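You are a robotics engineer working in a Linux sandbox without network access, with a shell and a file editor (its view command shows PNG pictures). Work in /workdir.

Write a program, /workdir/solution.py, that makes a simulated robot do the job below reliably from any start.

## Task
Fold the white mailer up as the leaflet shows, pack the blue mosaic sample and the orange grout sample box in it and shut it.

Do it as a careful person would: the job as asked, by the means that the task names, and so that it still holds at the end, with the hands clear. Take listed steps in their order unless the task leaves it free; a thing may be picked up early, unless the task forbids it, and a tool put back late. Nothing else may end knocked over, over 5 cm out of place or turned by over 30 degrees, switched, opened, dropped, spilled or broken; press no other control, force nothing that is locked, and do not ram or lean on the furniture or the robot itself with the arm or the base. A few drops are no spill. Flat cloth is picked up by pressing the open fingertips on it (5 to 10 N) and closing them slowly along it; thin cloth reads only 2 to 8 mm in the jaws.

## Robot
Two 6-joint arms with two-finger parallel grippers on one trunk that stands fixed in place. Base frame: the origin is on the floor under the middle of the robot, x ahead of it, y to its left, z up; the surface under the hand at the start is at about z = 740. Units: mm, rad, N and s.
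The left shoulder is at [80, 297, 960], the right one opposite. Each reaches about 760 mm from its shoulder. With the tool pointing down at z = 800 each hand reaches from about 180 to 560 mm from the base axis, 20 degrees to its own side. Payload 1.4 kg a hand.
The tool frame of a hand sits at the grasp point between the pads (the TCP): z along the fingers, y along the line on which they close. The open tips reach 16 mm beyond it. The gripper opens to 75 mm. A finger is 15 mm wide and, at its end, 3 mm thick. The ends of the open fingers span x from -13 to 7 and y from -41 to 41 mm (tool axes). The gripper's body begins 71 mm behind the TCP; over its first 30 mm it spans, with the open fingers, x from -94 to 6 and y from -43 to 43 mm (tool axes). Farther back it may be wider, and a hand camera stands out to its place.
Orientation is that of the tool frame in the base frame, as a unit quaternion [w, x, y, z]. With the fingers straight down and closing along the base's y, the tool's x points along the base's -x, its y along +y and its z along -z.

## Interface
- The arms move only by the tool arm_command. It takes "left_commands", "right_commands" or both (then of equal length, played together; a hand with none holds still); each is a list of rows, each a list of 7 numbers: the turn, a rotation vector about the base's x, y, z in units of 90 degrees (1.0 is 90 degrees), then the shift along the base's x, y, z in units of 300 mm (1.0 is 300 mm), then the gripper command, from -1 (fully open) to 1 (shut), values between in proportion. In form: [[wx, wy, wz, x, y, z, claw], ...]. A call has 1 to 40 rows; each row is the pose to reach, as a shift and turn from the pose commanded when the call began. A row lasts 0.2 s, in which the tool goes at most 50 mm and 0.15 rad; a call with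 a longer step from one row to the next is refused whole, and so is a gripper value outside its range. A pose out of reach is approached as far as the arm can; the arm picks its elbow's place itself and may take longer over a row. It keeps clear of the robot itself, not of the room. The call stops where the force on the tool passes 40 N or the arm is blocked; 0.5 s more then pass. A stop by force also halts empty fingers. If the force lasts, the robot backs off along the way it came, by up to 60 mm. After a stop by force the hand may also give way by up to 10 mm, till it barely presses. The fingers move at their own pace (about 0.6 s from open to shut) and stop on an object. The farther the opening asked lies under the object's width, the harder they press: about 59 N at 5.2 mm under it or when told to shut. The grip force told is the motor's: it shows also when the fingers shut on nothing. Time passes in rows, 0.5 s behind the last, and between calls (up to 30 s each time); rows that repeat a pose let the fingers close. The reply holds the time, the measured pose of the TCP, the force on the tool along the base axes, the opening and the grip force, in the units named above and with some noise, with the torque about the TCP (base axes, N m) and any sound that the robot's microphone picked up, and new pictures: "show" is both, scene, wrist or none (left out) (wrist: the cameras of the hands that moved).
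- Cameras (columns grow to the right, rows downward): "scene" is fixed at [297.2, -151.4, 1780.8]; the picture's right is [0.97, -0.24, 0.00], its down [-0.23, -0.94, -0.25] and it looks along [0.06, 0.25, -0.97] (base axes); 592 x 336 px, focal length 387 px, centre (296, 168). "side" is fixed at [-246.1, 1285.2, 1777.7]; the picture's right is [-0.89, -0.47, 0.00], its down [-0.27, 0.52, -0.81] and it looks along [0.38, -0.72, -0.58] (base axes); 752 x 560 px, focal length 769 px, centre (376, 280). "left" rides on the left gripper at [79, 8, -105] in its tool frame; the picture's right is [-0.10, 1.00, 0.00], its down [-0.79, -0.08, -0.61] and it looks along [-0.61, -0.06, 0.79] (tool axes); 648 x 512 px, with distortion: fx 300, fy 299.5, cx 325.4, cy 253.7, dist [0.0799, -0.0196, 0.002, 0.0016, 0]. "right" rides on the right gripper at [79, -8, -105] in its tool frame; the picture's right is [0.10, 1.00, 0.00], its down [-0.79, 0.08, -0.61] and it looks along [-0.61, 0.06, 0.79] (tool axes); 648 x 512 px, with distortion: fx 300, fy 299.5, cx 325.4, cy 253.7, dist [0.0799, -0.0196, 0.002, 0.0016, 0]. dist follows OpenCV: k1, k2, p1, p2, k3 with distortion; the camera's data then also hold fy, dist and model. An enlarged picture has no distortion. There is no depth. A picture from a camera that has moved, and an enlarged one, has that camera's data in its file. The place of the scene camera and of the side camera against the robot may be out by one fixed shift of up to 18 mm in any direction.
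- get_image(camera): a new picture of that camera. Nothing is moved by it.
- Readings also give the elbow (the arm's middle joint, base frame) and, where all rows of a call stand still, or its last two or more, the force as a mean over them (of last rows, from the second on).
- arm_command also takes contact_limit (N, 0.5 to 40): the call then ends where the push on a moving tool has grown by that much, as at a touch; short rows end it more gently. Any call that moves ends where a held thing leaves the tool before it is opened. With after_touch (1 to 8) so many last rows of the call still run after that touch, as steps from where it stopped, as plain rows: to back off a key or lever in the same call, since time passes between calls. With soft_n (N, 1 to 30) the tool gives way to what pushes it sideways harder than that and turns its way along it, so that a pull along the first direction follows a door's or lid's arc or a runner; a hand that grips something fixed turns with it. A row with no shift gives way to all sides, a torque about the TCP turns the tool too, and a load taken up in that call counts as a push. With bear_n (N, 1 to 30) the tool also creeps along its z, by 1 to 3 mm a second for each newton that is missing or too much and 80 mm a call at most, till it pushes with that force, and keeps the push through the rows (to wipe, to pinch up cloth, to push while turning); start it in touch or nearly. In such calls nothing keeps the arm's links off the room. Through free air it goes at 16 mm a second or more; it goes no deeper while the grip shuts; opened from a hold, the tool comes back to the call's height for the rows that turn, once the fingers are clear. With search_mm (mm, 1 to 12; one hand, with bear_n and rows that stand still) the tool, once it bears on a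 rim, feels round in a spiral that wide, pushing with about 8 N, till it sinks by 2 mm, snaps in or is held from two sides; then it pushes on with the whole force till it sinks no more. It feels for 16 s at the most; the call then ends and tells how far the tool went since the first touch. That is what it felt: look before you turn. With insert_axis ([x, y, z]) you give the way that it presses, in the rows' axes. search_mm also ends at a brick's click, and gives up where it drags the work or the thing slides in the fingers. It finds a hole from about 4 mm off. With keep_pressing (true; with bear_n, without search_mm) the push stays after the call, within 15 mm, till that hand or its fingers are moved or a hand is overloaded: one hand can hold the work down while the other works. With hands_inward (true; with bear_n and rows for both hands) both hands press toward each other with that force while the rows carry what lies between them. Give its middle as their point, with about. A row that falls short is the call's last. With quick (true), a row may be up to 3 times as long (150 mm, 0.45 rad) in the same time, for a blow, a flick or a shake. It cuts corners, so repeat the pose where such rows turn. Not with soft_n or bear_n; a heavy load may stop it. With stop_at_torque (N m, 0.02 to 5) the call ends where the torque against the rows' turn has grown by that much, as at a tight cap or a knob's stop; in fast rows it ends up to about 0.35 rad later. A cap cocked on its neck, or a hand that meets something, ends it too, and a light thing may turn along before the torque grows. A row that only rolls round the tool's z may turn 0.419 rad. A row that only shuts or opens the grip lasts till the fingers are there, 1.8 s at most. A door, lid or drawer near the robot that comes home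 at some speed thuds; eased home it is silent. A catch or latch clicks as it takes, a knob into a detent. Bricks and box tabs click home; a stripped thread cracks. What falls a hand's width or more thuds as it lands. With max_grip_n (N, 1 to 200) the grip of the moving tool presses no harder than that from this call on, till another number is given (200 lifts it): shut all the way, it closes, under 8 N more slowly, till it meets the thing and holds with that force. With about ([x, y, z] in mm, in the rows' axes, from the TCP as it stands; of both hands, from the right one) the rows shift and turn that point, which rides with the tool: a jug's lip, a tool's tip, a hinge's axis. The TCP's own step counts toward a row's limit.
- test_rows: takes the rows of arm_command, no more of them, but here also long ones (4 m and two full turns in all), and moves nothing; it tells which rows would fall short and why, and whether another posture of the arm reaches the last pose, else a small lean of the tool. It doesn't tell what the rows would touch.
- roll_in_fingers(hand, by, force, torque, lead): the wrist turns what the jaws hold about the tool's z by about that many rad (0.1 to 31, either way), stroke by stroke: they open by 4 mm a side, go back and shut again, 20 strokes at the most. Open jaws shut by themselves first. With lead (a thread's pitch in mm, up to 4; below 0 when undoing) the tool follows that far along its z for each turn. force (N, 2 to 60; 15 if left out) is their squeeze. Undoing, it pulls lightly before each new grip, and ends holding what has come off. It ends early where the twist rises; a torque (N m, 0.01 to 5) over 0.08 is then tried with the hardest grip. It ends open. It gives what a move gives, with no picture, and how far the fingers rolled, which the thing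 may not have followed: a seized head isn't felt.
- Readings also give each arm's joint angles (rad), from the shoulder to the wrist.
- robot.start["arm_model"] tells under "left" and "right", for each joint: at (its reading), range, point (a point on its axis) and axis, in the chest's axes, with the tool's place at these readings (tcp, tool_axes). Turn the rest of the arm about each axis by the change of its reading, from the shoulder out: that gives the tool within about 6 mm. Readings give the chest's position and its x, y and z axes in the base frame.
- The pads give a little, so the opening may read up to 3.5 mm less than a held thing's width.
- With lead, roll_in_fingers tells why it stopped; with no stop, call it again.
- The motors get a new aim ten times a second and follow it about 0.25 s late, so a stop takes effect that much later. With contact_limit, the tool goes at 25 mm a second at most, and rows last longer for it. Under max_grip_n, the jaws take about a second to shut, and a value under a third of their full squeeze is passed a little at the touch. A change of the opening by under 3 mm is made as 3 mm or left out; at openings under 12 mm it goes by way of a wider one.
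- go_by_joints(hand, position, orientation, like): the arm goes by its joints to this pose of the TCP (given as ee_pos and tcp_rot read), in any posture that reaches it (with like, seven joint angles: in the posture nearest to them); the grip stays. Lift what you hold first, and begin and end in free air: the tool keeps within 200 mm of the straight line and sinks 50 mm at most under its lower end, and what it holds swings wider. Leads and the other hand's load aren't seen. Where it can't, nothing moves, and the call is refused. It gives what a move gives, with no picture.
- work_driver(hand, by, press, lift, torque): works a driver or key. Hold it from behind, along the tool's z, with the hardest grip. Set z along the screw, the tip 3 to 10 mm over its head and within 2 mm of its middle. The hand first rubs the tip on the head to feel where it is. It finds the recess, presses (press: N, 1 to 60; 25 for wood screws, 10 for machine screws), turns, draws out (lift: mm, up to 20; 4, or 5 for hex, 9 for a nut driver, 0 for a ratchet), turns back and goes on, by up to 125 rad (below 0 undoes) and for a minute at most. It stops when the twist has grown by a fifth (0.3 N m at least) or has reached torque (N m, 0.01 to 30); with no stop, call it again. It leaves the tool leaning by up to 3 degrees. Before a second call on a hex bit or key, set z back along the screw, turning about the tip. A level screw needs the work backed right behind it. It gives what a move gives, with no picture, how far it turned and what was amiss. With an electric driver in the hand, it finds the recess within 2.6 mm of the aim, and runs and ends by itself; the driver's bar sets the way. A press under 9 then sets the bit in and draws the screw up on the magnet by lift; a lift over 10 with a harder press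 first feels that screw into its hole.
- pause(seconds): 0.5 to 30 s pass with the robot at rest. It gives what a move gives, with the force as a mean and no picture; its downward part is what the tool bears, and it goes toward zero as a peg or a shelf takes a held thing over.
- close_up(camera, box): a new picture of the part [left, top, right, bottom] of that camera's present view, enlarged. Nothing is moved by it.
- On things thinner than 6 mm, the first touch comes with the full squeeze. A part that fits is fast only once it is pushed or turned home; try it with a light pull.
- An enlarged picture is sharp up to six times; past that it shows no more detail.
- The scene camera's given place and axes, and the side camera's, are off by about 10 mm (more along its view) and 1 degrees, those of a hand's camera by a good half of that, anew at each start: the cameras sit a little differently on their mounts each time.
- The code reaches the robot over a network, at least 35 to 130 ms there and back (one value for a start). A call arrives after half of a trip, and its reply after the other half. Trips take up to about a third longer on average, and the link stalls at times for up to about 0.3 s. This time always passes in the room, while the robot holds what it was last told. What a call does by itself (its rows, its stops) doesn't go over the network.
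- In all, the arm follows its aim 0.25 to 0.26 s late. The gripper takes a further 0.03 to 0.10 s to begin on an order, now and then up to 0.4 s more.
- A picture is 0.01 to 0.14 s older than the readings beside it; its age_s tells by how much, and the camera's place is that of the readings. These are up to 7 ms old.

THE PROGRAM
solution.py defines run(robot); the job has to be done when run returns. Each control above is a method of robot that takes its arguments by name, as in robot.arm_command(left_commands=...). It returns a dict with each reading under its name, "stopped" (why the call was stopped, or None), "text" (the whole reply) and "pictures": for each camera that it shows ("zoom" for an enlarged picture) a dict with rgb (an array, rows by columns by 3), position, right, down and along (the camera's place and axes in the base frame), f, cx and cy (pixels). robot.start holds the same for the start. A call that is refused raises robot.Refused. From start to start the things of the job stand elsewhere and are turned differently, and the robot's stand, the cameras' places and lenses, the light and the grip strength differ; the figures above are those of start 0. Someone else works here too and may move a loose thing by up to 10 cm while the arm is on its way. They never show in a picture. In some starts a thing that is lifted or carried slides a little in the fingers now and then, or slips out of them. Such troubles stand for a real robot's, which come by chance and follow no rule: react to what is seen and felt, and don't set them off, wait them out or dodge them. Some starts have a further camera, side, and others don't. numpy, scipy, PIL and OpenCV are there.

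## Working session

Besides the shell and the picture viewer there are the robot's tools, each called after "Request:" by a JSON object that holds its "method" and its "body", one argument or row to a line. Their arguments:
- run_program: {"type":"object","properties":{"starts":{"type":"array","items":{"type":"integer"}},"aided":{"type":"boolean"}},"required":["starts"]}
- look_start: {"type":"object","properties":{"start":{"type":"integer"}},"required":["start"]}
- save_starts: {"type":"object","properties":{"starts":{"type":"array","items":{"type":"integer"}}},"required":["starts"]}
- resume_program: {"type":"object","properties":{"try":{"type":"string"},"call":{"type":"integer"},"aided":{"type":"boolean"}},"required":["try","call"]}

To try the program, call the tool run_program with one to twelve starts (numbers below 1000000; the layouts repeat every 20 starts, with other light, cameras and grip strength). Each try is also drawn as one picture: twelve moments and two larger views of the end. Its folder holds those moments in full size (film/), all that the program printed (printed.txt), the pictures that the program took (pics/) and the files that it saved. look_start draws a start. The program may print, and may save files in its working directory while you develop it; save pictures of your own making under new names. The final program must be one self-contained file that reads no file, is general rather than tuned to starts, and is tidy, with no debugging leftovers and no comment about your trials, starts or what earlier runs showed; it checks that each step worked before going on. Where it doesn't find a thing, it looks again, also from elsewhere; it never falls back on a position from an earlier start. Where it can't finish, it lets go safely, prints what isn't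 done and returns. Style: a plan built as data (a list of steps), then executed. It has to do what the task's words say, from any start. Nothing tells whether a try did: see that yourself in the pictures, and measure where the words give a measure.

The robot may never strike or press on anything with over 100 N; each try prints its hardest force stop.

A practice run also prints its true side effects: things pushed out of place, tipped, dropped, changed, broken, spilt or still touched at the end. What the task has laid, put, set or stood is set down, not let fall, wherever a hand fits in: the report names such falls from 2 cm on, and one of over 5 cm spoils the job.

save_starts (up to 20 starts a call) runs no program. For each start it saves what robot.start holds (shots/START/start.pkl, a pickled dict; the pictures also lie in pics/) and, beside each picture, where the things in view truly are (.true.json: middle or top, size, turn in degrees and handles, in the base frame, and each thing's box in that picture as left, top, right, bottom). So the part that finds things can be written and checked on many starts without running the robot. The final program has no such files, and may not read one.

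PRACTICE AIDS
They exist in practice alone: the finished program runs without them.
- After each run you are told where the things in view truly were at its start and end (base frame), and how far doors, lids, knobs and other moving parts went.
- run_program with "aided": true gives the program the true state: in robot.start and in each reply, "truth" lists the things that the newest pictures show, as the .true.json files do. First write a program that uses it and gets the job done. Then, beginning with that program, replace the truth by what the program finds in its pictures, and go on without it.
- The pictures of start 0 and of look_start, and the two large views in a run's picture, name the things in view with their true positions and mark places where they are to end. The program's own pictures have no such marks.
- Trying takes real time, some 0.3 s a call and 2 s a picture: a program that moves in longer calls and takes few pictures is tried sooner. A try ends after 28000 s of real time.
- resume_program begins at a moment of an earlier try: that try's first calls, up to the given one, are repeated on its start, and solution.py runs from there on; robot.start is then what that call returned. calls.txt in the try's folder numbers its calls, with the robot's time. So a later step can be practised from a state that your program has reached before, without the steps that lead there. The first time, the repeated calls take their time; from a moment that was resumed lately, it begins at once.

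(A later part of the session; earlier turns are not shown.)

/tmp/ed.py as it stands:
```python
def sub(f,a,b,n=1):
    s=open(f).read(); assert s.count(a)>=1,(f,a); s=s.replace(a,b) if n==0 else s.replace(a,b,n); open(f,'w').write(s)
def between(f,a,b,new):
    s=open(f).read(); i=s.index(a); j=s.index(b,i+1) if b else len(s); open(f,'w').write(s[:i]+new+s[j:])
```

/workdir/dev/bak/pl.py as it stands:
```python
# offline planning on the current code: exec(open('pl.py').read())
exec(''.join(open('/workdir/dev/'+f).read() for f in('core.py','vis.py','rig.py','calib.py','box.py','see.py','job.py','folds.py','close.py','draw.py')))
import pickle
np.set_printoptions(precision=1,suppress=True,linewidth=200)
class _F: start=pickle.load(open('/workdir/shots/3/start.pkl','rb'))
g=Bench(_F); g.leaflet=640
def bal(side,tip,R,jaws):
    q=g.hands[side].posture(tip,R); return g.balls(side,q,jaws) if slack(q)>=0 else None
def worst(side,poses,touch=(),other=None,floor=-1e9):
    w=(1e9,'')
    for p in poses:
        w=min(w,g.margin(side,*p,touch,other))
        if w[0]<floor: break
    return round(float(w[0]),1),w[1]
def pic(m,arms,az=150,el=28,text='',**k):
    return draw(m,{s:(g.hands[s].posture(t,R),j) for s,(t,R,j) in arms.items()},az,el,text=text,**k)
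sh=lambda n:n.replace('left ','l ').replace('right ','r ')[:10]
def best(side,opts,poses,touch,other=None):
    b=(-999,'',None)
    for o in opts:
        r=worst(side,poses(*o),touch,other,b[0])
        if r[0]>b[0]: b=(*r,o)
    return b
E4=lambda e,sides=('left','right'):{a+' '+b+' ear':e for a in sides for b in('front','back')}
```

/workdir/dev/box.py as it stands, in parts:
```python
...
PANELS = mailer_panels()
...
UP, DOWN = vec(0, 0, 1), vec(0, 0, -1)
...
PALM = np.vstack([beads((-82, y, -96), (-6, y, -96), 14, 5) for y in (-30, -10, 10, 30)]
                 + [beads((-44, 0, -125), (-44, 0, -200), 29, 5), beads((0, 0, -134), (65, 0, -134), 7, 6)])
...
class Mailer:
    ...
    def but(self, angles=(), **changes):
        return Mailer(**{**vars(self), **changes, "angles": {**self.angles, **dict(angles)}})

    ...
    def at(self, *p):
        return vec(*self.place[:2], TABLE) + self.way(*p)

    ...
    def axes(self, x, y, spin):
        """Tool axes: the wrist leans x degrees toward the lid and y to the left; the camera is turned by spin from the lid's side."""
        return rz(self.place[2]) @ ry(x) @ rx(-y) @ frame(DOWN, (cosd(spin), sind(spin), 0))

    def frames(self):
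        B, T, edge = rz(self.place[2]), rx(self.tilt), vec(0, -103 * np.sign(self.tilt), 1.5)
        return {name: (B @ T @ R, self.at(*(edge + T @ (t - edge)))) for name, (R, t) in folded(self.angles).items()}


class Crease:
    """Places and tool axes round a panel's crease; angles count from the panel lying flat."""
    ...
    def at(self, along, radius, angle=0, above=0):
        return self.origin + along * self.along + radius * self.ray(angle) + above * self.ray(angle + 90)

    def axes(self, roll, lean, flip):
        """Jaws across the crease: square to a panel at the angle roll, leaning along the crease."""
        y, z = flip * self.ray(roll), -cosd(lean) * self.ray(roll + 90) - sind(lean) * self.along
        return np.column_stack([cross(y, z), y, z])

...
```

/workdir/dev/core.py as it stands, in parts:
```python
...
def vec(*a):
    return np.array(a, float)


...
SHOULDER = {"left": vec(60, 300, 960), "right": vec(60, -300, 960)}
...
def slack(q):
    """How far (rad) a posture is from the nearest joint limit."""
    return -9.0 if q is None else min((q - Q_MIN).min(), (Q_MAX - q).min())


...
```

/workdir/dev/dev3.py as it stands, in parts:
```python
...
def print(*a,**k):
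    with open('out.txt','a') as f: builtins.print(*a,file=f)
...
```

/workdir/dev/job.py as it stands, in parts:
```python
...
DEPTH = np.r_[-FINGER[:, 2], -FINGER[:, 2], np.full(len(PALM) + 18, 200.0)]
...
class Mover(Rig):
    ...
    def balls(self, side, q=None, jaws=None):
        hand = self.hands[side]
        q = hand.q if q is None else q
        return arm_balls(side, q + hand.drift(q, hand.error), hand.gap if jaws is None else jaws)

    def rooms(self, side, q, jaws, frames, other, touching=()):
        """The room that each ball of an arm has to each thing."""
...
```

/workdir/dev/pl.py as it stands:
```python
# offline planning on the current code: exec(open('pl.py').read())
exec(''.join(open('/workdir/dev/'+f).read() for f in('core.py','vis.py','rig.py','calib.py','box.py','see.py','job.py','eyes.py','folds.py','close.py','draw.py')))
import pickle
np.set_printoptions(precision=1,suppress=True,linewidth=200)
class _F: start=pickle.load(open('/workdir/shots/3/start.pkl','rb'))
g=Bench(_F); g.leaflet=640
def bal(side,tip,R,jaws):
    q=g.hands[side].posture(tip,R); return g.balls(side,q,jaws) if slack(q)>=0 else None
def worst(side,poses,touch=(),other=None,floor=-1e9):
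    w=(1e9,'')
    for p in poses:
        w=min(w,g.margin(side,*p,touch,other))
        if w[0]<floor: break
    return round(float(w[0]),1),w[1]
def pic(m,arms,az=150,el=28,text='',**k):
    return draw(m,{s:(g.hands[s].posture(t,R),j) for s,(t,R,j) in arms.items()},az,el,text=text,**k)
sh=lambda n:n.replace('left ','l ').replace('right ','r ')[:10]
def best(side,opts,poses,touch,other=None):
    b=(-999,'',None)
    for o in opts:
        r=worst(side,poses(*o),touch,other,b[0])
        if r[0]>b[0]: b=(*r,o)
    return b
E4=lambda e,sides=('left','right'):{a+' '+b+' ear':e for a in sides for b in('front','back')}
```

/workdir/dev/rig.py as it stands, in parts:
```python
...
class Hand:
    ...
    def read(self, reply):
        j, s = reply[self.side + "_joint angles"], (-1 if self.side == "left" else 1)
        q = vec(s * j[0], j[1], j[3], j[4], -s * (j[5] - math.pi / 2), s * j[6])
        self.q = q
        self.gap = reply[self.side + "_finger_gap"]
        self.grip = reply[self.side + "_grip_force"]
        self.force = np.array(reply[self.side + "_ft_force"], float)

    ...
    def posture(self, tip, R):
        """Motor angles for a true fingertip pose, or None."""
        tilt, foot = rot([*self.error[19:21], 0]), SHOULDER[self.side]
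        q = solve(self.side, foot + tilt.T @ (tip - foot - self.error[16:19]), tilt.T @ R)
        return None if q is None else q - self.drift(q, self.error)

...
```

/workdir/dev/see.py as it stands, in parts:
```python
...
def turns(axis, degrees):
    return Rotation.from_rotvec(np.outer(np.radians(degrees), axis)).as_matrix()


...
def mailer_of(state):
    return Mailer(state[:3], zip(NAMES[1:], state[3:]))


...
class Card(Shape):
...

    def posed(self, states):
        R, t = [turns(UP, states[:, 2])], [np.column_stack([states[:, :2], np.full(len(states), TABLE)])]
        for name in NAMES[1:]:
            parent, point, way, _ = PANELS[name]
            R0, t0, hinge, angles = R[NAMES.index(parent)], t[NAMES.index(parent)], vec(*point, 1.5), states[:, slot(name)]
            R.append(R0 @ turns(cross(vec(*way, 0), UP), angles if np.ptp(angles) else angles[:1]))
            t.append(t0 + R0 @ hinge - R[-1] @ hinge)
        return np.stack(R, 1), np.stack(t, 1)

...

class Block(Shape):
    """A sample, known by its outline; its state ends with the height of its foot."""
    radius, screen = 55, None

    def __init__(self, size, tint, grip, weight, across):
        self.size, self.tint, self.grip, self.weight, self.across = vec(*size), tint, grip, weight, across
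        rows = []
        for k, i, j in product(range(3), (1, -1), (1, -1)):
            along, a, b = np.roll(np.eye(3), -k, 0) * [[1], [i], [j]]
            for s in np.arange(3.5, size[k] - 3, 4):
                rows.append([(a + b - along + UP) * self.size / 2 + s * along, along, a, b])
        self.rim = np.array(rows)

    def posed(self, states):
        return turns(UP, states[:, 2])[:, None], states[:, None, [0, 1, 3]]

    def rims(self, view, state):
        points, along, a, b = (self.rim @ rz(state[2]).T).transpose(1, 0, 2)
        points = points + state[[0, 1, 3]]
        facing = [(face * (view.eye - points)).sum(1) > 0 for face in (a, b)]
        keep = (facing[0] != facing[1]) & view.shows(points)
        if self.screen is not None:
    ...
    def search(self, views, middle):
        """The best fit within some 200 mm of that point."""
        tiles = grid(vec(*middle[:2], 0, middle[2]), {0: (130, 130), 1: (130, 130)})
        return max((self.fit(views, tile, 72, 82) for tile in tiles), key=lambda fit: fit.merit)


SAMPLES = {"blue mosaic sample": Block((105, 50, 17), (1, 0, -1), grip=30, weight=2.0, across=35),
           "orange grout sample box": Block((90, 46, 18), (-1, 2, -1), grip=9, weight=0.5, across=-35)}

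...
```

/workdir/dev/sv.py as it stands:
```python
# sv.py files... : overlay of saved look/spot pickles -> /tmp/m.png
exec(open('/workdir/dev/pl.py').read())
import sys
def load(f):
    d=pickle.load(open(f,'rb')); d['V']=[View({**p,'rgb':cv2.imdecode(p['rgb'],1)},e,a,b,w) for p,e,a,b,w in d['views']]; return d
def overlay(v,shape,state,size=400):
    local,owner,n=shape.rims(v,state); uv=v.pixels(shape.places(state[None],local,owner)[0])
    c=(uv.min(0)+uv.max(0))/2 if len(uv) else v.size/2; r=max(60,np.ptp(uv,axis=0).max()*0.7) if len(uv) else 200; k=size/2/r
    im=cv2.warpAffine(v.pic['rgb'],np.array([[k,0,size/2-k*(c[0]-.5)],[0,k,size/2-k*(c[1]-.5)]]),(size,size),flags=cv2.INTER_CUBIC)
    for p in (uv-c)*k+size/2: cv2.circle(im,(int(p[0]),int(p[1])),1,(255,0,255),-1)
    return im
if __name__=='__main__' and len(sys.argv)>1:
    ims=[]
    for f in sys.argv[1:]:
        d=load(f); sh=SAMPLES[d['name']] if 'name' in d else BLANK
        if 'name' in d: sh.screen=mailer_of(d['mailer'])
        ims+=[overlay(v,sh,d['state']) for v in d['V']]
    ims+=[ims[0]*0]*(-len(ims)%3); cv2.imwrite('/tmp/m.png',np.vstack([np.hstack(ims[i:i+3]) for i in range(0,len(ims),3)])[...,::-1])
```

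View /tmp/m.png

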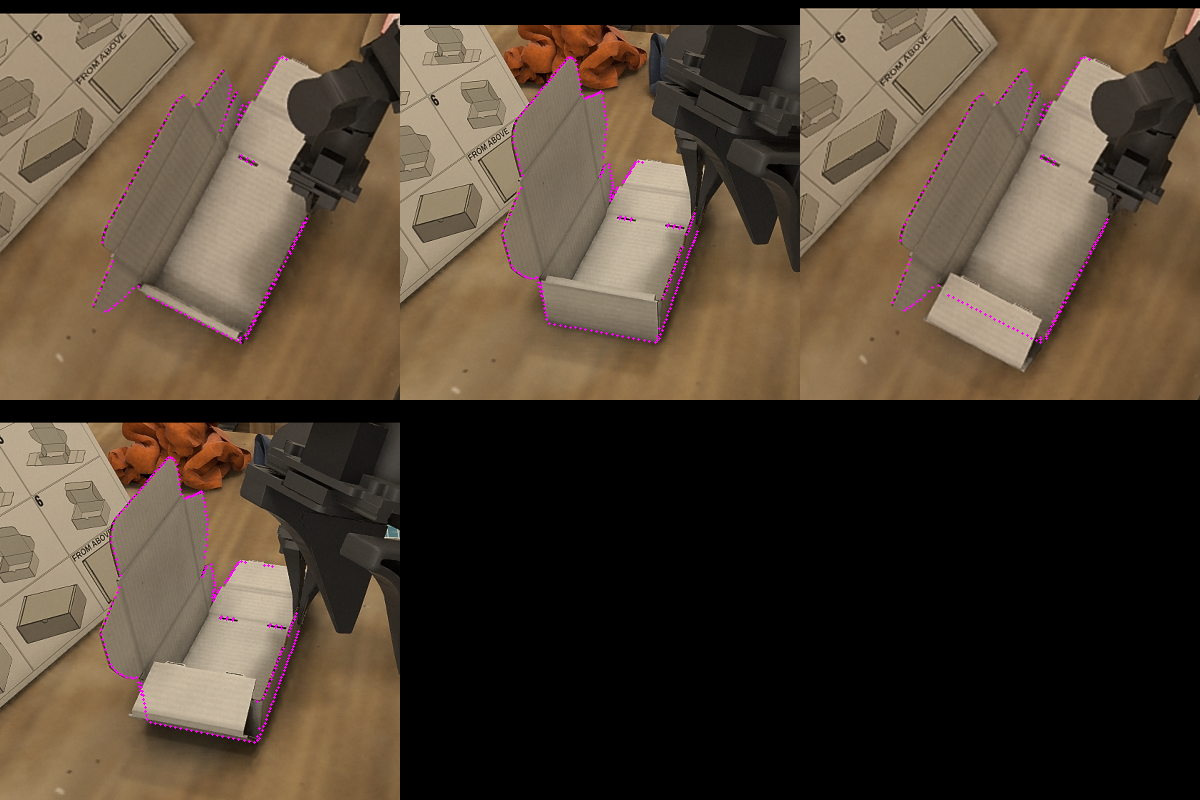

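```bash
cd /workdir/dev; python3 sv.py ../runs/075_start3/spot_060.pkl ../runs/075_start3/spot_395.pkl ../runs/075_start3/spot_409.pkl ../runs/075_start3/spot_422.pkl ../runs/075_start3/spot_437.pkl ../runs/075_start3/spot_447.pkl; awk '/^STEP 21/,/^STEP 23/' ../runs/075_start3/out.txt | cut -c1-200
```

```text
STEP 21 pack the blue mosaic sample call 392
   choose right 42 ('table', (-25, 0, 180))
395    spot blue 69/78 [ 446.  -176.4  -81.7  748.8] err [ 0.   3.7  0.2 -2.7] 0
404    sample grip r tip [  11.3 -290.3   16.1] err [1.8 0.9 0.8] rot [ 0.  -0.4  0.1] F [-0.3  0.1 -2.2] gap 49.8 grip 30.3
407 t=572 look 1 109/134 [365.3  95.7  14.2] err [0.3 0.3 0.2] dbt 1.9 LT=88(92) RT=88(94) RI=92(85)
409    spot blue 39/62 [366.3 133.2  14.  814.8] err [11.9  3.  -0.  -4.7] 1
409    over the box {'ahead': np.float64(-14.325697484958594), 'over': np.float64(12.1004890037334), 'lean': -25} r tip [-4.1 34.8 86.9] err [-0.1 -0.2  2.4] rot [ 0.5 -0.4 -0. ] F [-0.7 -0.6  1.8] ga
410    T over (array([-0.3, -0.3, -0.2]), 0) 
419    set down r tip [-14.2  33.   11.6] err [-3.9 -2.  -3. ] rot [-0.4  0.5 -0. ] F [ 0.9  0.  -1.9] gap 49.8 grip 30.3
422    spot blue 43/51 [361.9 129.4  14.1 730.2] err [ 16.4   4.3   0.1 -12.3] 0
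424 t=588 look 2 140/200 [366.7  95.1  14.5] err [ 2.6  0.6 -0.5] dbt 1.0 LT=88(92) LI=92(87) RT=88(94) RI=92(85)
STEP 22 pack the orange grout sample box call 424
   choose right 38 ('reach', (-25, 0, 0))
426    spot oran 65/68 [ 535.8 -169.4   93.2  752.1] err [1.  0.2 0.1 0.1] 0
432    sample grip r tip [  94.4 -306.1   16.8] err [-1.7  0.1 -1.9] rot [ 0.   0.4 -0.2] F [-0.3  0.   1.2] gap 45.4 grip 9.5
435 t=608 look 1 108/137 [364.8  95.1  14.7] err [ 0.8  0.7 -0.4] dbt 2.0 LT=88(92) RT=88(94) RI=92(85)
437    spot oran 40/42 [380.7  60.1  14.7 820.5] err [ 5.1 -1.6 -0.3 -0.5] 0
437    over the box {'ahead': np.float64(-10.372426994733361), 'over': np.float64(6.5), 'lean': -25} r tip [ -3.9 -38.1  85.5] err [ 0.1 -3.1  1. ] rot [0.3 0.4 0.3] F [-0.1 -0.1 -0.1] gap 45.4 grip 9
438    T over (array([-0.8, -0.7,  0.4]), 0) 
444    set down r tip [ -7.5 -35.2   8. ] err [-1.2 -0.2 -1. ] rot [-0.2  0.2  0. ] F [ 1.   0.3 -3.5] gap 45.4 grip 9.7
447    spot oran 44/50 [373.2  59.6  14.5 746.3] err [ 0.6 -2.   0.5  3.3] 0
449 t=621 look 2 133/190 [367.2  93.4  14.9] err [ 3.1 -1.  -0.2] dbt 1.0 LT=88(92) LI=92(87) RT=88(94) RI=92(85)
STEP 23 hold the left side call 449
```

View /tmp/m.png

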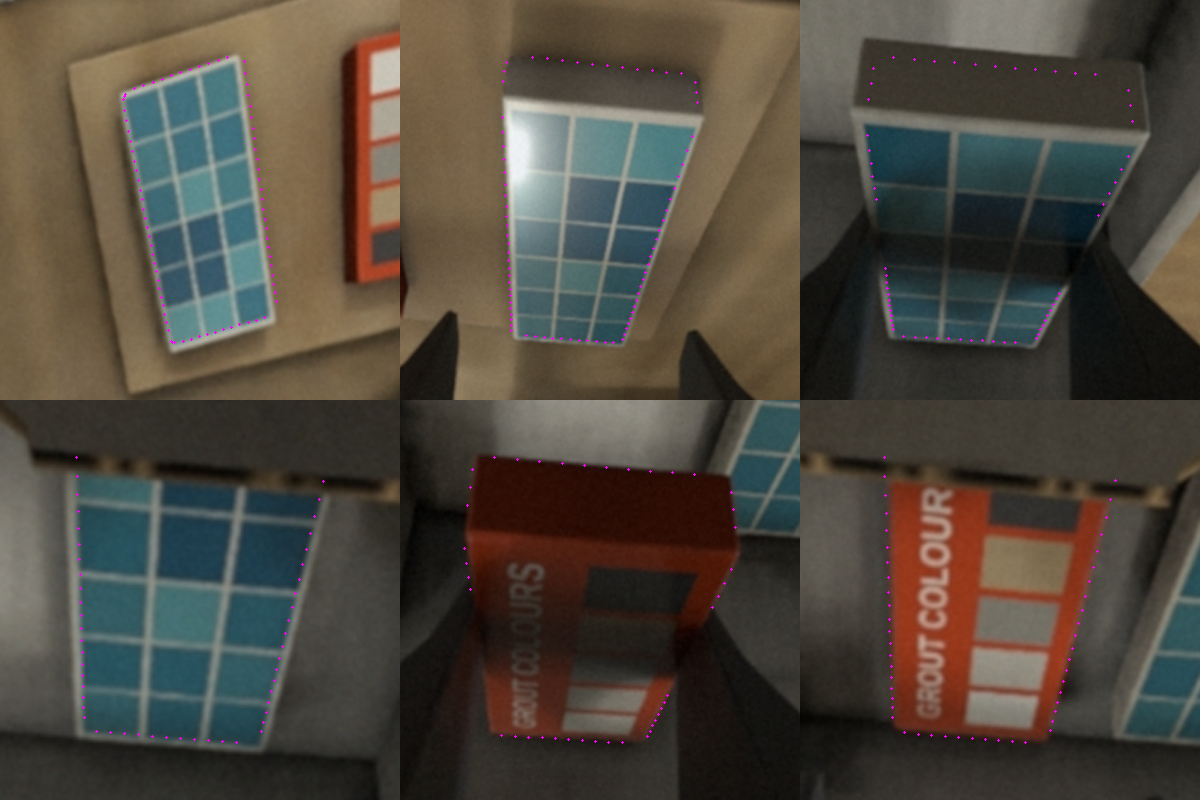

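```bash
cd /workdir/runs; awk '/^STEP 23/,/^END/' 075_start3/out.txt | cut -c1-200; sed -n '455,485p' 075_start3/calls.txt | tr '\n' ';'
```

```text
STEP 23 hold the left side call 449
453 t=633 look 2 172/249 [366.4  96.5  14.7] err [ 2.3  2.1 -0.4] dbt 1.0 LT=88(92) LI=92(87) RT=88(94) RI=92(85)
456    holds l tip [-5.7 99.6 31.4] err [0. 0. 0.] rot [0. 0. 0.] F [-1.1  0.5  4.9] gap 8.6 grip 59.1
457    T holds (array([-2.8, -2.3,  0.1]), 0) 
STEP 24 bring the tuck flap within reach call 457
460    pinned l tip [ 65.2 203.   30.7] err [0. 0. 0.] rot [ 0.  -0.2 -0.5] F [-0.4  0.1 -9.9] gap 8.6 grip 59.1
461 t=644 look 1 137/171 [397.3 211.5   9.5] err [1.3 1.5 0.5] dbt 1.9 LT=88(92) LI=92(88) RT=88(94) RI=92(85)
STEP 25 fold the tuck flap call 461
   choose right 17 ('right wing', (-73, -80, -1))
467    flap grip r tip [ 64.4 -74.8 218.3] err [-0.4 -1.8 -6.2] rot [-0.5  0.6 -0.3] F [0.2 0.4 0.2] gap 1.9 grip 59.0
TEXT 469 ['the left forearm leant on something, up to 14 N']
470    flap r tip [ 73.4 -79.1 174.6] err [ 4.9 -6.1  4.4] rot [ 0.4 -1.8 -1.4] F [-1.  -0.4 -6.8] gap 2.1 grip 58.7
471    T flap (array([-4.3, -4.5, -1.5]), 0) B=85.9 Fl=129.9 L=-13.5
477 t=675 look 2 222/292 [393.8 207.8   8.2] err [-0.3  0.9  0.1] dbt 1.2 L=-1(-1)~1 Fl=75(76)~1 LT=88(92) LI=92(88) RT=88(94)
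STEP 26 bring the wings within reach call 477
481    pinned l tip [-31.7  -2.4  30.8] err [0. 0. 0.] rot [-0.2 -0.3  0.3] F [ -0.6  -0.1 -10.1] gap 8.6 grip 59.3
482 t=689 look 1 127/158 [375.7 101.6   6. ] err [ 0.8 -0.  -0. ] dbt 1.9 LT=88(92) LI=92(88) RT=88(94) RI=92(85)
STEP 27 steady the lid from the right call 482
   choose right 39 ('reach', (-66, -62, -1))
TEXT 488 ['the left forearm leant on something, up to 12 N']
488    flap grip r tip [ 30.6 -65.5 198.2] err [-1.3  0.5 -0.5] rot [-0.8 -1.1  0.5] F [ 3.3  3.3 -1.4] gap 2.1 grip 58.7
TEXT 489 ['the left forearm leant on something, up to 12 N']
STEP 28 let go of the left side call 489
TEXT 490 ['the left forearm leant on something, up to 11 N']
TEXT 491 ['the left forearm leant on something, up to 9 N']
STEP 29 fold the left wing call 492
   choose left 22 ('flap', (55, 0))
505    wing l tip [ 64.8  63.1 137.4] err [6.7 7.1 0.9] rot [0.1 0.  1.8] F [-1.8 -8.1 -2.1] gap 19.8 grip 2.4
506    T wing (array([ 4.3, -2.9, -1. ]), 0) L=-2.6
510 t=730 look 2 192/231 [379.4 100.1   5. ] err [-0.6  1.4 -0.1] dbt 1.0 Fl=73(76) LW=1(1)~1 LI=92(88) RT=88(94) RI=92(86)
fold the left wing: the left wing does not stay in
514 t=737 look 1 111/141 [381.  99.   5.] err [ 1.   0.3 -0.1] dbt 2.3 L=2(-2) Fl=73(76) RT=88(94) RI=92(86)
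   choose left 20 ('reach', (55, 0))
527    wing l tip [ 60.8  56.6 137. ] err [0.9 0.6 0.4] rot [ 0.1 -0.2 -0.3] F [ 2.2 -2.9 -0.4] gap 18.9 grip 0.2
528    T wing (array([-1. , -0.3,  0.1]), 0) LW=159.9
532 t=762 look 2 201/244 [380.2 100.1   4.9] err [ 0.2  1.4 -0.1] dbt 1.1 LW=95(94)~1 LI=92(88) RT=88(94) RI=92(86)
STEP 30 steady the lid from the left call 532
   choose left 25 ('reach', (66, 62, -1))
538    flap grip l tip [ 35.4  65.7 199.7] err [-0.1 -0.3  0. ] rot [ 0.5 -1.1 -0.1] F [-1.   1.2 -0.3] gap 2.1 grip 58.7
STEP 31 fold the right wing call 542
   choose right 16 ('reach', (55, 6))
555    wing r tip [ 60.6 -56.  137.1] err [ 1.  -1.1  0.3] rot [ 0.  -0.1 -0.3] F [ 0.4  1.3 -1.2] gap 19.0 grip 0.5
556    T wing (array([-0.2, -1.4, -0.9]), 0) Fl=74.3 RW=163.5
560 t=806 look 2 230/281 [379.5  98.8   4.1] err [-0.5  0.1  0.1] dbt 1.1 LI=92(88) RW=97(96)~1 RT=88(94) RI=92(86)
STEP 32 let go of the lid call 560
STEP 33 hold the mailer down call 564
   choose left 22 ('left wing', (0, 30, 210))
567 t=817 look 2 196/252 [379.9  99.3   4.2] err [-0.1  0.6  0.2] dbt 1.1 LI=92(88) RT=88(94)
569    pin l tip [  0.  103.9  65.9] err [ 0.   3.9 -1.1] rot [ 1.7 -0.  -0. ] F [  0.4  -3.  -21. ] gap 0.0 grip 45.4
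STEP 34 lead the wings in call 569
   choose right 23 ('flap', (-45,))
583 t=840 look 2 102/144 [380.4  99.7   4.2] err [0.5 1.  0.1] dbt 1.6 L=23(24)~1 LI=92(88) RT=88(94)
STEP 35 tuck the flap in and shut the lid call 583
   choose right 33 ('lid', (-45,))
607 t=874 look 2 122/148 [376.9 106.1   3.7] err [-3.1  7.4 -0.3] dbt 1.4 L=87(83)~1 Fl=86(96) LI=92(88) RT=88(94)
612    T end (array([ 3.1, -7.4,  0.3]), 0) 
END 36 t=886 cpu 31
455 636.1 s arm_command;456 637.6 s arm_command;457 637.7 s close_up;458 641.9 s arm_command;459 642.9 s arm_command;460 644.3 s arm_command;461 644.3 s close_up;462 649.5 s arm_command;463 650.9 s arm_command;464 651.8 s arm_command;465 652.8 s arm_command;466 653.8 s arm_command;467 655.2 s arm_command;468 656.3 s arm_command;469 662.3 s arm_command;470 668.9 s pause;471 669.0 s close_up;472 671.6 s arm_command;473 672.9 s arm_command;474 674.1 s arm_command;475 675.3 s arm_command;476 675.4 s close_up;477 675.4 s get_image;478 682.2 s arm_command;479 686.8 s arm_command;480 687.8 s arm_command;481 689.2 s arm_command;482 689.3 s close_up;483 695.3 s arm_command;484 696.7 s arm_command;485 697.6 s arm_command;
```

```bash
cd /workdir/dev; cat > /tmp/a.py <<'E'
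exec(open('/workdir/dev/pl.py').read())
for k in (25,27,28):
    d=pickle.load(open('/workdir/runs/075_start3/state_%d.pkl'%k,'rb'))
    m=mailer_of(d['mailer'])
    for s in SHOULDER:
        h=g.hands[s]; h.error=d['hands'][s]['error']; h.q=d['hands'][s]['q']; h.gap=d['hands'][s]['gap']; h.aim=d['hands'][s]['aim']
    for ch in ([{}] if k>25 else [{'flap':a,'lid':l} for a,l in ((68,0),(88,-5),(108,-8),(128,-13))]):
        r=g.rooms('left',None,None,m.but(ch).frames(),g.balls('right'))
        print(k,ch,[(n,round(float(v[DEPTH==200].min()),1),int(v[DEPTH==200].argmin())) for n,v in r.items() if v[DEPTH==200].min()<40])
print(len(PALM))
E
python3 /tmp/a.py
```

```text
25 {'flap': 68, 'lid': 0} [('lid', 18.5, 0), ('flap', -3.2, 35), ('left wing', 18.6, 5), ('left top', 39.3, 9)]
25 {'flap': 88, 'lid': -5} [('lid', 25.5, 0), ('flap', 10.2, 35), ('left wing', 25.6, 5), ('left top', 39.3, 9)]
25 {'flap': 108, 'lid': -8} [('lid', 29.5, 0), ('flap', 16.3, 0), ('left wing', 29.6, 5), ('left top', 39.3, 9)]
25 {'flap': 128, 'lid': -13} [('lid', 36.0, 0), ('flap', 2.4, 0), ('left wing', 36.0, 5), ('left top', 39.3, 9)]
27 {} [('trunk', 32.2, 31), ('lid', 17.2, 5), ('flap', -4.7, 35), ('left wing', 17.2, 5), ('left top', 39.2, 9)]
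28 {} [('trunk', 31.8, 31), ('lid', 17.7, 5), ('flap', -4.3, 35), ('left wing', 17.7, 5), ('left top', 39.1, 9)]
31
```

```bash
cd /workdir/dev; cat > /tmp/a.py <<'E'
exec(open('/workdir/dev/pl.py').read())
d=pickle.load(open('/workdir/runs/075_start3/state_25.pkl','rb')); m0=mailer_of(d['mailer'])
for lean,x,z in ((-22,-6,30),(-29,-6,30),(-29,-12,30),(-33,-6,30),(-29,-6,23),(-33,0,28)):
    out=[]
    for place,chs in (((400,215,10),[{'flap':a,'lid':l} for a,l in ((50,0),(68,0),(88,-5),(108,-8),(128,-13))]),((374,100,5),[{'flap':76,'lid':l} for l in (0,3)]),((366,98,14),[{}])):
        w=(1e9,)
        for ch in chs:
            m=m0.but(ch,place=place); c=Crease(m,'left outer'); q=g.hands['left'].posture(c.at(x,-3.4,0,z),c.axes(0,lean,1))
            r=g.rooms('left',q,9,m.frames(),None,[n for n in PANELS if n.startswith('left') and 'wing' not in n])
            w=min(w,*((round(float(v[DEPTH>30].min()),1),n) for n,v in r.items()),(round(100*slack(q)),'slack'))
        out.append(w)
    print(lean,x,z,out)
E
python3 /tmp/a.py
```

```text
-22 -6 30 [(-11.2, 'flap'), (-2.7, 'flap'), (5.6, 'lid')]
-29 -6 30 [(2.0, 'flap'), (7.5, 'flap'), (1.3, 'trunk')]
-29 -12 30 [(5.8, 'flap'), (9.6, 'flap'), (-4.6, 'trunk')]
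-33 -6 30 [(12.1, 'flap'), (13.4, 'flap'), (-3.6, 'trunk')]
-29 -6 23 [(-0.2, 'flap'), (1.0, 'flap'), (1.2, 'trunk')]
-33 0 28 [(7.4, 'flap'), (8.6, 'flap'), (2.2, 'trunk')]
```

```bash
cd /workdir/dev; python3 sv.py ../runs/075_start3/look_607.pkl ../runs/075_start3/look_583.pkl; tail -12 ../runs/074_start3/out.txt | cut -c1-200
```

```text
685    track [-0.3  1.1  1.6] r tip [-51.6  -2.9  72.1] err [ 0.3 -2.9 -2.2] rot [-1.2 -0.2 -0.4] F [-1.2 -1.1 -9.2] gap 38.6 grip 0.0
686 t=0  box [380.5 103.    8.2] off (array([ 5. , -0.9,  1. ]), 741.0, 0) Fl=88.7 F=89.2 LFE=89.6 LI=93.0 LO=89.6 LT=86.4 LW=98.2 L=90.9 RI=98.7 RO=89.6 RT=80.6 RW=93.5
691 t=0 look box [380.5 103.    8.2] off (array([ 5. , -0.9,  1. ]), 741.0, 0) B=91.2 Fl=88.7 F=89.2 LFE=89.6 LI=93.0 LO=89.6 LT=86.4 LW=98.2 L=90.9 RI=98.7 RT=80.6 RW=93.5
     blue mosaic sample [ 6.9 39.5  2.5] -179 0
     orange grout sample box [  1.8 -34.5   3. ] -179 0
698 t=0 look box [380.5 103.    8.2] off (array([0., 0., 0.]), 741.0, 0) B=91.2 Fl=88.7 F=89.2 LFE=89.6 LI=93.0 LO=89.6 LT=86.4 LW=98.2 L=90.9 RI=98.7 RO=89.6 RT=80.6 RW=93.5
     blue mosaic sample [ 6.9 39.5  2.5] -179 0
     orange grout sample box [  1.8 -34.5   3. ] -179 0
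703 t=0 look box [380.5 103.    8.2] off (array([0., 0., 0.]), 741.0, 0) B=91.2 Fl=88.7 F=89.2 LFE=89.6 LI=93.0 LO=89.6 LT=86.4 LW=98.2 L=90.9 RI=98.7 RO=89.6 RT=80.6 RW=93.5
     blue mosaic sample [ 6.9 39.5  2.5] -179 0
     orange grout sample box [  1.8 -34.5   3. ] -179 0
SAVED q call 705
```

View /tmp/m.png

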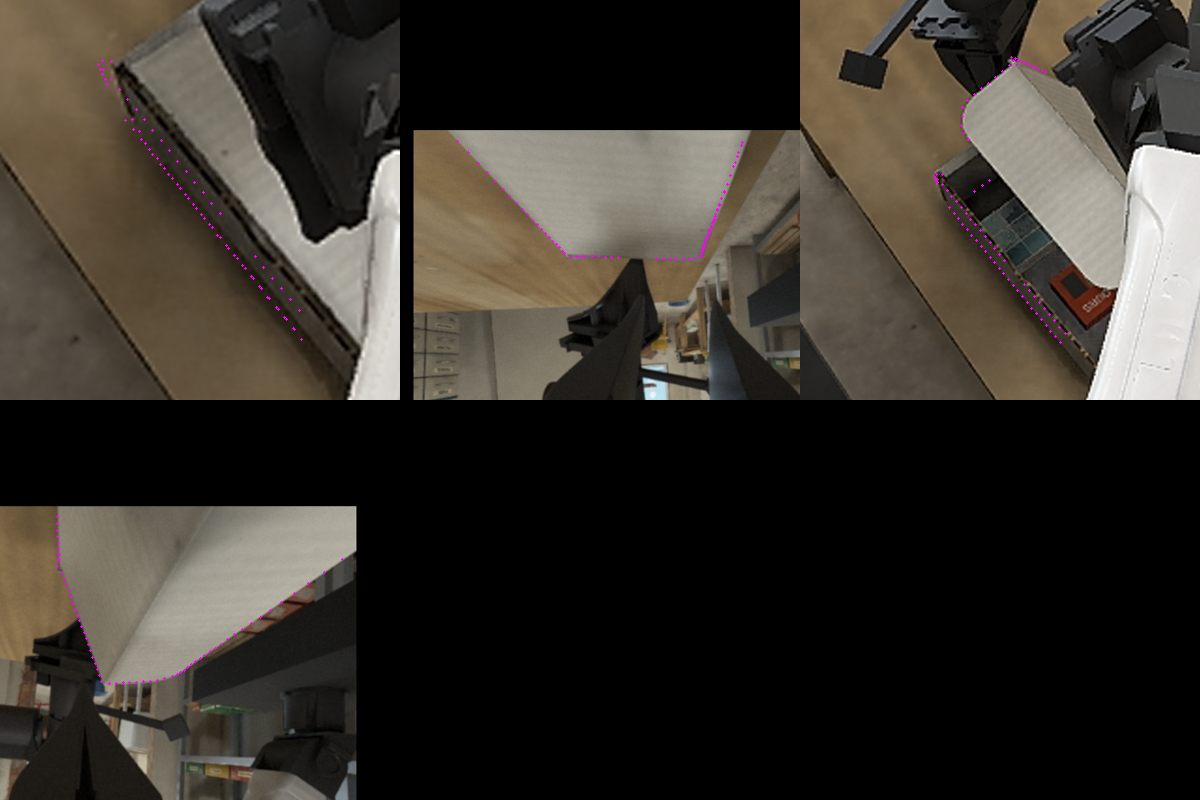

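```bash
cd /workdir/dev; cat /tmp/ed.py; cat dry3.py | head -60; cat > /tmp/e1.py <<'E'
exec(open('/tmp/ed.py').read())
# --- blue patch
between('see.py','class Block(Shape):','    def posed(self, states):\n        return turns(UP, states[:, 2])[:, None]','''class Block(Shape):
    """A sample, known by the outline of its coloured part; its state ends with the height of its foot."""
    radius, screen = 55, None

    def __init__(self, size, coloured, tint, grip, weight, across):
        self.size, self.tint, self.grip, self.weight, self.across = vec(*size), tint, grip, weight, across
        rows = []
        for k, i, j in product(range(3), (1, -1), (1, -1)):
            along, a, b = np.roll(np.eye(3), -k, 0) * [[1], [i], [j]]
            for s in np.arange(3.5, coloured[k] - 3, 4):
                rows.append([(a + b - along - UP) * coloured / 2 + size[2] * UP + s * along, along, a, b])
        self.rim = np.array(rows)

''')
sub('see.py','Block((105, 50, 17), (1, 0, -1)','Block((105, 50, 17), (101, 46, 0), (1, 0, -1)')
sub('see.py','Block((90, 46, 18), (-1, 2, -1)','Block((90, 46, 18), (90, 46, 18), (-1, 2, -1)')
E
python3 /tmp/e1.py; sed -n '/^class Block/,/def rims/p' see.py
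cat > /tmp/a.py <<'E'
import sys; sys.argv=sys.argv[:1]
exec(open('/workdir/dev/sv.py').read())
import glob
for col in ((101,46,0),(100,45,0),(101.6,46.6,0)):
  K=Block((105,50,17),col,(1,0,-1),30,2,35); print(col)
  for f in sorted(glob.glob('/workdir/runs/075_start*/spot_*.pkl')):
    d=load(f)
    if 'blue' not in d['name'] or d['err'] is None: continue
    true=d['state']-d['err']; K.screen=mailer_of(d['mailer'])
    fit=K.search(d['V'],d['prior']) if len(d['prior'])==3 else K.fit(d['V'],d['prior'],15,8)
    e=fit.state-true; e[2]=(e[2]+90)%180-90
    print('  ',f[-22:],'%d/%d'%(fit.found.sum(),fit.sought.sum()),e,'was',d['err'])
E
python3 /tmp/a.py
```

```text
def sub(f,a,b,n=1):
    s=open(f).read(); assert s.count(a)>=1,(f,a); s=s.replace(a,b) if n==0 else s.replace(a,b,n); open(f,'w').write(s)
def between(f,a,b,new):
    s=open(f).read(); i=s.index(a); j=s.index(b,i+1) if b else len(s); open(f,'w').write(s[:i]+new+s[j:])
# dry run of solution.py on an ideal robot. dry3.py [-v] [layout numbers]
import sys,os,importlib.util,numpy as np,time,pickle,json,glob,inspect
D='/tmp/dry%d'%os.getpid(); os.makedirs(D,exist_ok=True); os.chdir(D)
sp=importlib.util.spec_from_file_location('solution','/workdir/solution.py'); S=importlib.util.module_from_spec(sp); sp.loader.exec_module(S); S.MOCK=True
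class Fake:
    start={}; Refused=KeyError
    def __getattr__(s,n): return lambda **k: {'text':'','stopped':None,'pictures':{}}
GAP={'raise_wall':55,'take_wall':2.5,'roll_side':9,'seat_side':9,'pick':48,'take_flap':2.5,'take_side':9,'hold_side':9,'bend_back_wall':2.5}
def send(g,aims,**o):
    g.n+=1; n=max(map(len,aims.values())); last={s:h.aim for s,h in g.hands.items()}; wp=wh=99; g.now=getattr(g,'now',0)+.6
    for k in range(n):
        nxt={s:(aims[s][min(k,len(aims[s])-1)][0] if s in aims else last[s]) for s in last}
        g.now+=.2*max(S.rows_between(s,last[s],nxt[s]) for s in aims)
        m=1+int(max(np.abs(nxt[s]-last[s]).max() for s in last)/0.08)
        for t in np.arange(1,m+1)/m:
            B={s:S.arm_balls(s,last[s]+t*(nxt[s]-last[s]),g.hands[s].gap) for s in last}; a,b=B.values()
            wp=min(wp,min((S.block_distance(B[s][:,:3],(-100,-450,795),(160,450,860))-B[s][:,3]).min() for s in aims))
            wh=min(wh,(S.cdist(a[:,:3],b[:,:3])-a[:,None,3]-b[None,:,3]).min())
        last=nxt
    if wp<15 or wh<12: S.print('!! step',g.k,'platform %.0f hands %.0f'%(wp,wh))
    for s,a in aims.items():
        h=g.hands[s]; was=h.jaws; h.aim,h.jaws=a[-1]; h.q=h.posture(*h.goal); h.aim=h.q.copy(); who=[f.function for f in inspect.stack(0)]
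        if h.jaws>0: h.gap=h.jaws; h.grip=12*('pinch_ear' in who and h.jaws<66)
        elif was>0 or 'roll_side' in who: h.gap=0 if 'fly' in who or 'pin_floor' in who or ('roll_side' in who and was<=0 and h.gap==0) else next((v for k,v in GAP.items() if k in who),0); h.grip=50
S.Dev.clicks=property(lambda s:2*s.n,lambda s,v:0)
def touch(g,side,way,far,*a,**k):
    h=g.hands[side]; g.move({side:[(h.goal[0]+way*min(far,6),None)]}); return True
def look(g,expect=(),moved=4,still=False):
    g.mailer=(g.feel() if g.held else g.mailer).but(expect)
    if g.held: g.carry(*g.held[:2])
def calibrate(g,_):
    T={t['name']:t for t in g.robot.start['truth']}; m=T['white mailer']; g.mailer=S.Mailer((*m['centre'][:2],m['yaw']+90)); g.leaflet=max(g.mailer.at(319,y,0)[0] for y in(-80,80)); g.corrections={'scene':0}
    for s in S.SHOULDER: g.park(s)
    for s in S.SHOULDER: g.fly(s,*S.pose_over_blank(g,s),75); g.park(s)
def seek(g,side,name,middle):
    t={t['name']:t for t in g.robot.start['truth']}[name]; g.vantage(side,middle,lambda v:-np.linalg.norm((v.eye-middle)[:2]),340); g.samples[name]=S.vec(*t['centre'][:2],t['yaw'],752)
S.Rig.send=send; S.Rig.touch=touch; S.Bench.look=look; S.Bench.seek_sample=seek; S.Bench.spot_sample=lambda g,side,name,prior:prior.copy(); S.Bench.wrist_view=lambda g,s:None
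S.PLAN[0]=S.PLAN[0]._replace(action=calibrate); S.Dev.save=lambda s:0; S.ATTEMPTS=1
if '-v' not in sys.argv: S.Dev.note=lambda *a:0
for n in [int(a) for a in sys.argv[1:] if a[0]!='-'] or [3]:
    if os.path.exists('out.txt'): os.remove('out.txt')
    F=Fake(); F.start=pickle.load(open(f'/workdir/shots/{n}/start.pkl','rb'))
    F.start['truth']=[t for f in glob.glob(f'/workdir/shots/{n}/pics/*.true.json') for t in json.load(open(f))['things']]
    t=time.time(); S.run(F); o=open('out.txt').read() if os.path.exists('out.txt') else ''
    if '-v' in sys.argv: print(o)
    else:
        ch=[];k=0
        for l in o.split('\n'):
            if l.startswith('STEP'): k=l.split()[1]
            elif l.startswith('   choose'):
                c=l.split()
                if int(c[2])<8: ch.append(k+':'+c[2]+''.join(c[3:5])[2:9].strip("',("))
            elif l: ch.append('['+l+']')
        print(n,'%.0fs'%(time.time()-t),' '.join(dict.fromkeys(ch)))
class Block(Shape):
    """A sample, known by the outline of its coloured part; its state ends with the height of its foot."""
    radius, screen = 55, None

    def __init__(self, size, coloured, tint, grip, weight, across):
        self.size, self.tint, self.grip, self.weight, self.across = vec(*size), tint, grip, weight, across
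        rows = []
        for k, i, j in product(range(3), (1, -1), (1, -1)):
            along, a, b = np.roll(np.eye(3), -k, 0) * [[1], [i], [j]]
            for s in np.arange(3.5, coloured[k] - 3, 4):
                rows.append([(a + b - along - UP) * coloured / 2 + size[2] * UP + s * along, along, a, b])
        self.rim = np.array(rows)

    def posed(self, states):
        return turns(UP, states[:, 2])[:, None], states[:, None, [0, 1, 3]]

    def rims(self, view, state):
(101, 46, 0)
   5_start19/spot_062.pkl 61/67 [-0.3 -0.5  0.2  4. ] was [-0.6 -1.2  0.3 -0.7]
   5_start19/spot_411.pkl 55/68 [ 0.2 -0.3  0.4  2.4] was [-0.7  1.7  0.  -0.9]
   75_start3/spot_060.pkl 63/68 [-0.4 -0.9  0.6 -4.9] was [  3.8   1.5   0.7 -11.5]
   75_start3/spot_395.pkl 53/68 [ 1.5 -0.4  0.2  5.4] was [ 0.   3.7  0.2 -2.7]
   75_start3/spot_409.pkl 47/57 [ 5.5  0.5 -0.   0.4] was [11.9  3.  -0.  -4.7]
   75_start3/spot_422.pkl 40/48 [4.1 0.7 0.2 0.2] was [ 16.4   4.3   0.1 -12.3]
   75_start4/spot_062.pkl 63/68 [ 1.7 -3.3  0.5  3.6] was [-2.9 -1.2  0.3 -8.7]
(100, 45, 0)
   5_start19/spot_062.pkl 61/68 [-0.4 -3.6  0.2  5.9] was [-0.6 -1.2  0.3 -0.7]
   5_start19/spot_411.pkl 61/68 [-0.3 -0.9  0.2  2.8] was [-0.7  1.7  0.  -0.9]
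   75_start3/spot_060.pkl 60/68 [-1.6 -1.   0.6  1.1] was [  3.8   1.5   0.7 -11.5]
   75_start3/spot_395.pkl 55/68 [-0.1  0.7  0.3  2.7] was [ 0.   3.7  0.2 -2.7]
   75_start3/spot_409.pkl 47/60 [ 3.4 -0.2  0.1  2. ] was [11.9  3.  -0.  -4.7]
   75_start3/spot_422.pkl 40/48 [ 0.9 -0.3  0.2  3.4] was [ 16.4   4.3   0.1 -12.3]
   75_start4/spot_062.pkl 64/68 [ 1.1 -0.2  0.6  3.3] was [-2.9 -1.2  0.3 -8.7]
(101.6, 46.6, 0)
   5_start19/spot_062.pkl 65/69 [-0.2 -3.   0.1 -0.1] was [-0.6 -1.2  0.3 -0.7]
   5_start19/spot_411.pkl 58/70 [-0.1  0.6  1.1  1.3] was [-0.7  1.7  0.  -0.9]
   75_start3/spot_060.pkl 65/70 [ 0.2 -0.7  0.6 -7.6] was [  3.8   1.5   0.7 -11.5]
   75_start3/spot_395.pkl 58/70 [1.1 1.  0.2 3.6] was [ 0.   3.7  0.2 -2.7]
   75_start3/spot_409.pkl 50/58 [ 6.7  1.  -0.  -0.5] was [11.9  3.  -0.  -4.7]
   75_start3/spot_422.pkl 42/49 [ 6.1  1.2  0.2 -1.9] was [ 16.4   4.3   0.1 -12.3]
   75_start4/spot_062.pkl 67/70 [-2.1  0.7  0.6 -4.4] was [-2.9 -1.2  0.3 -8.7]
```

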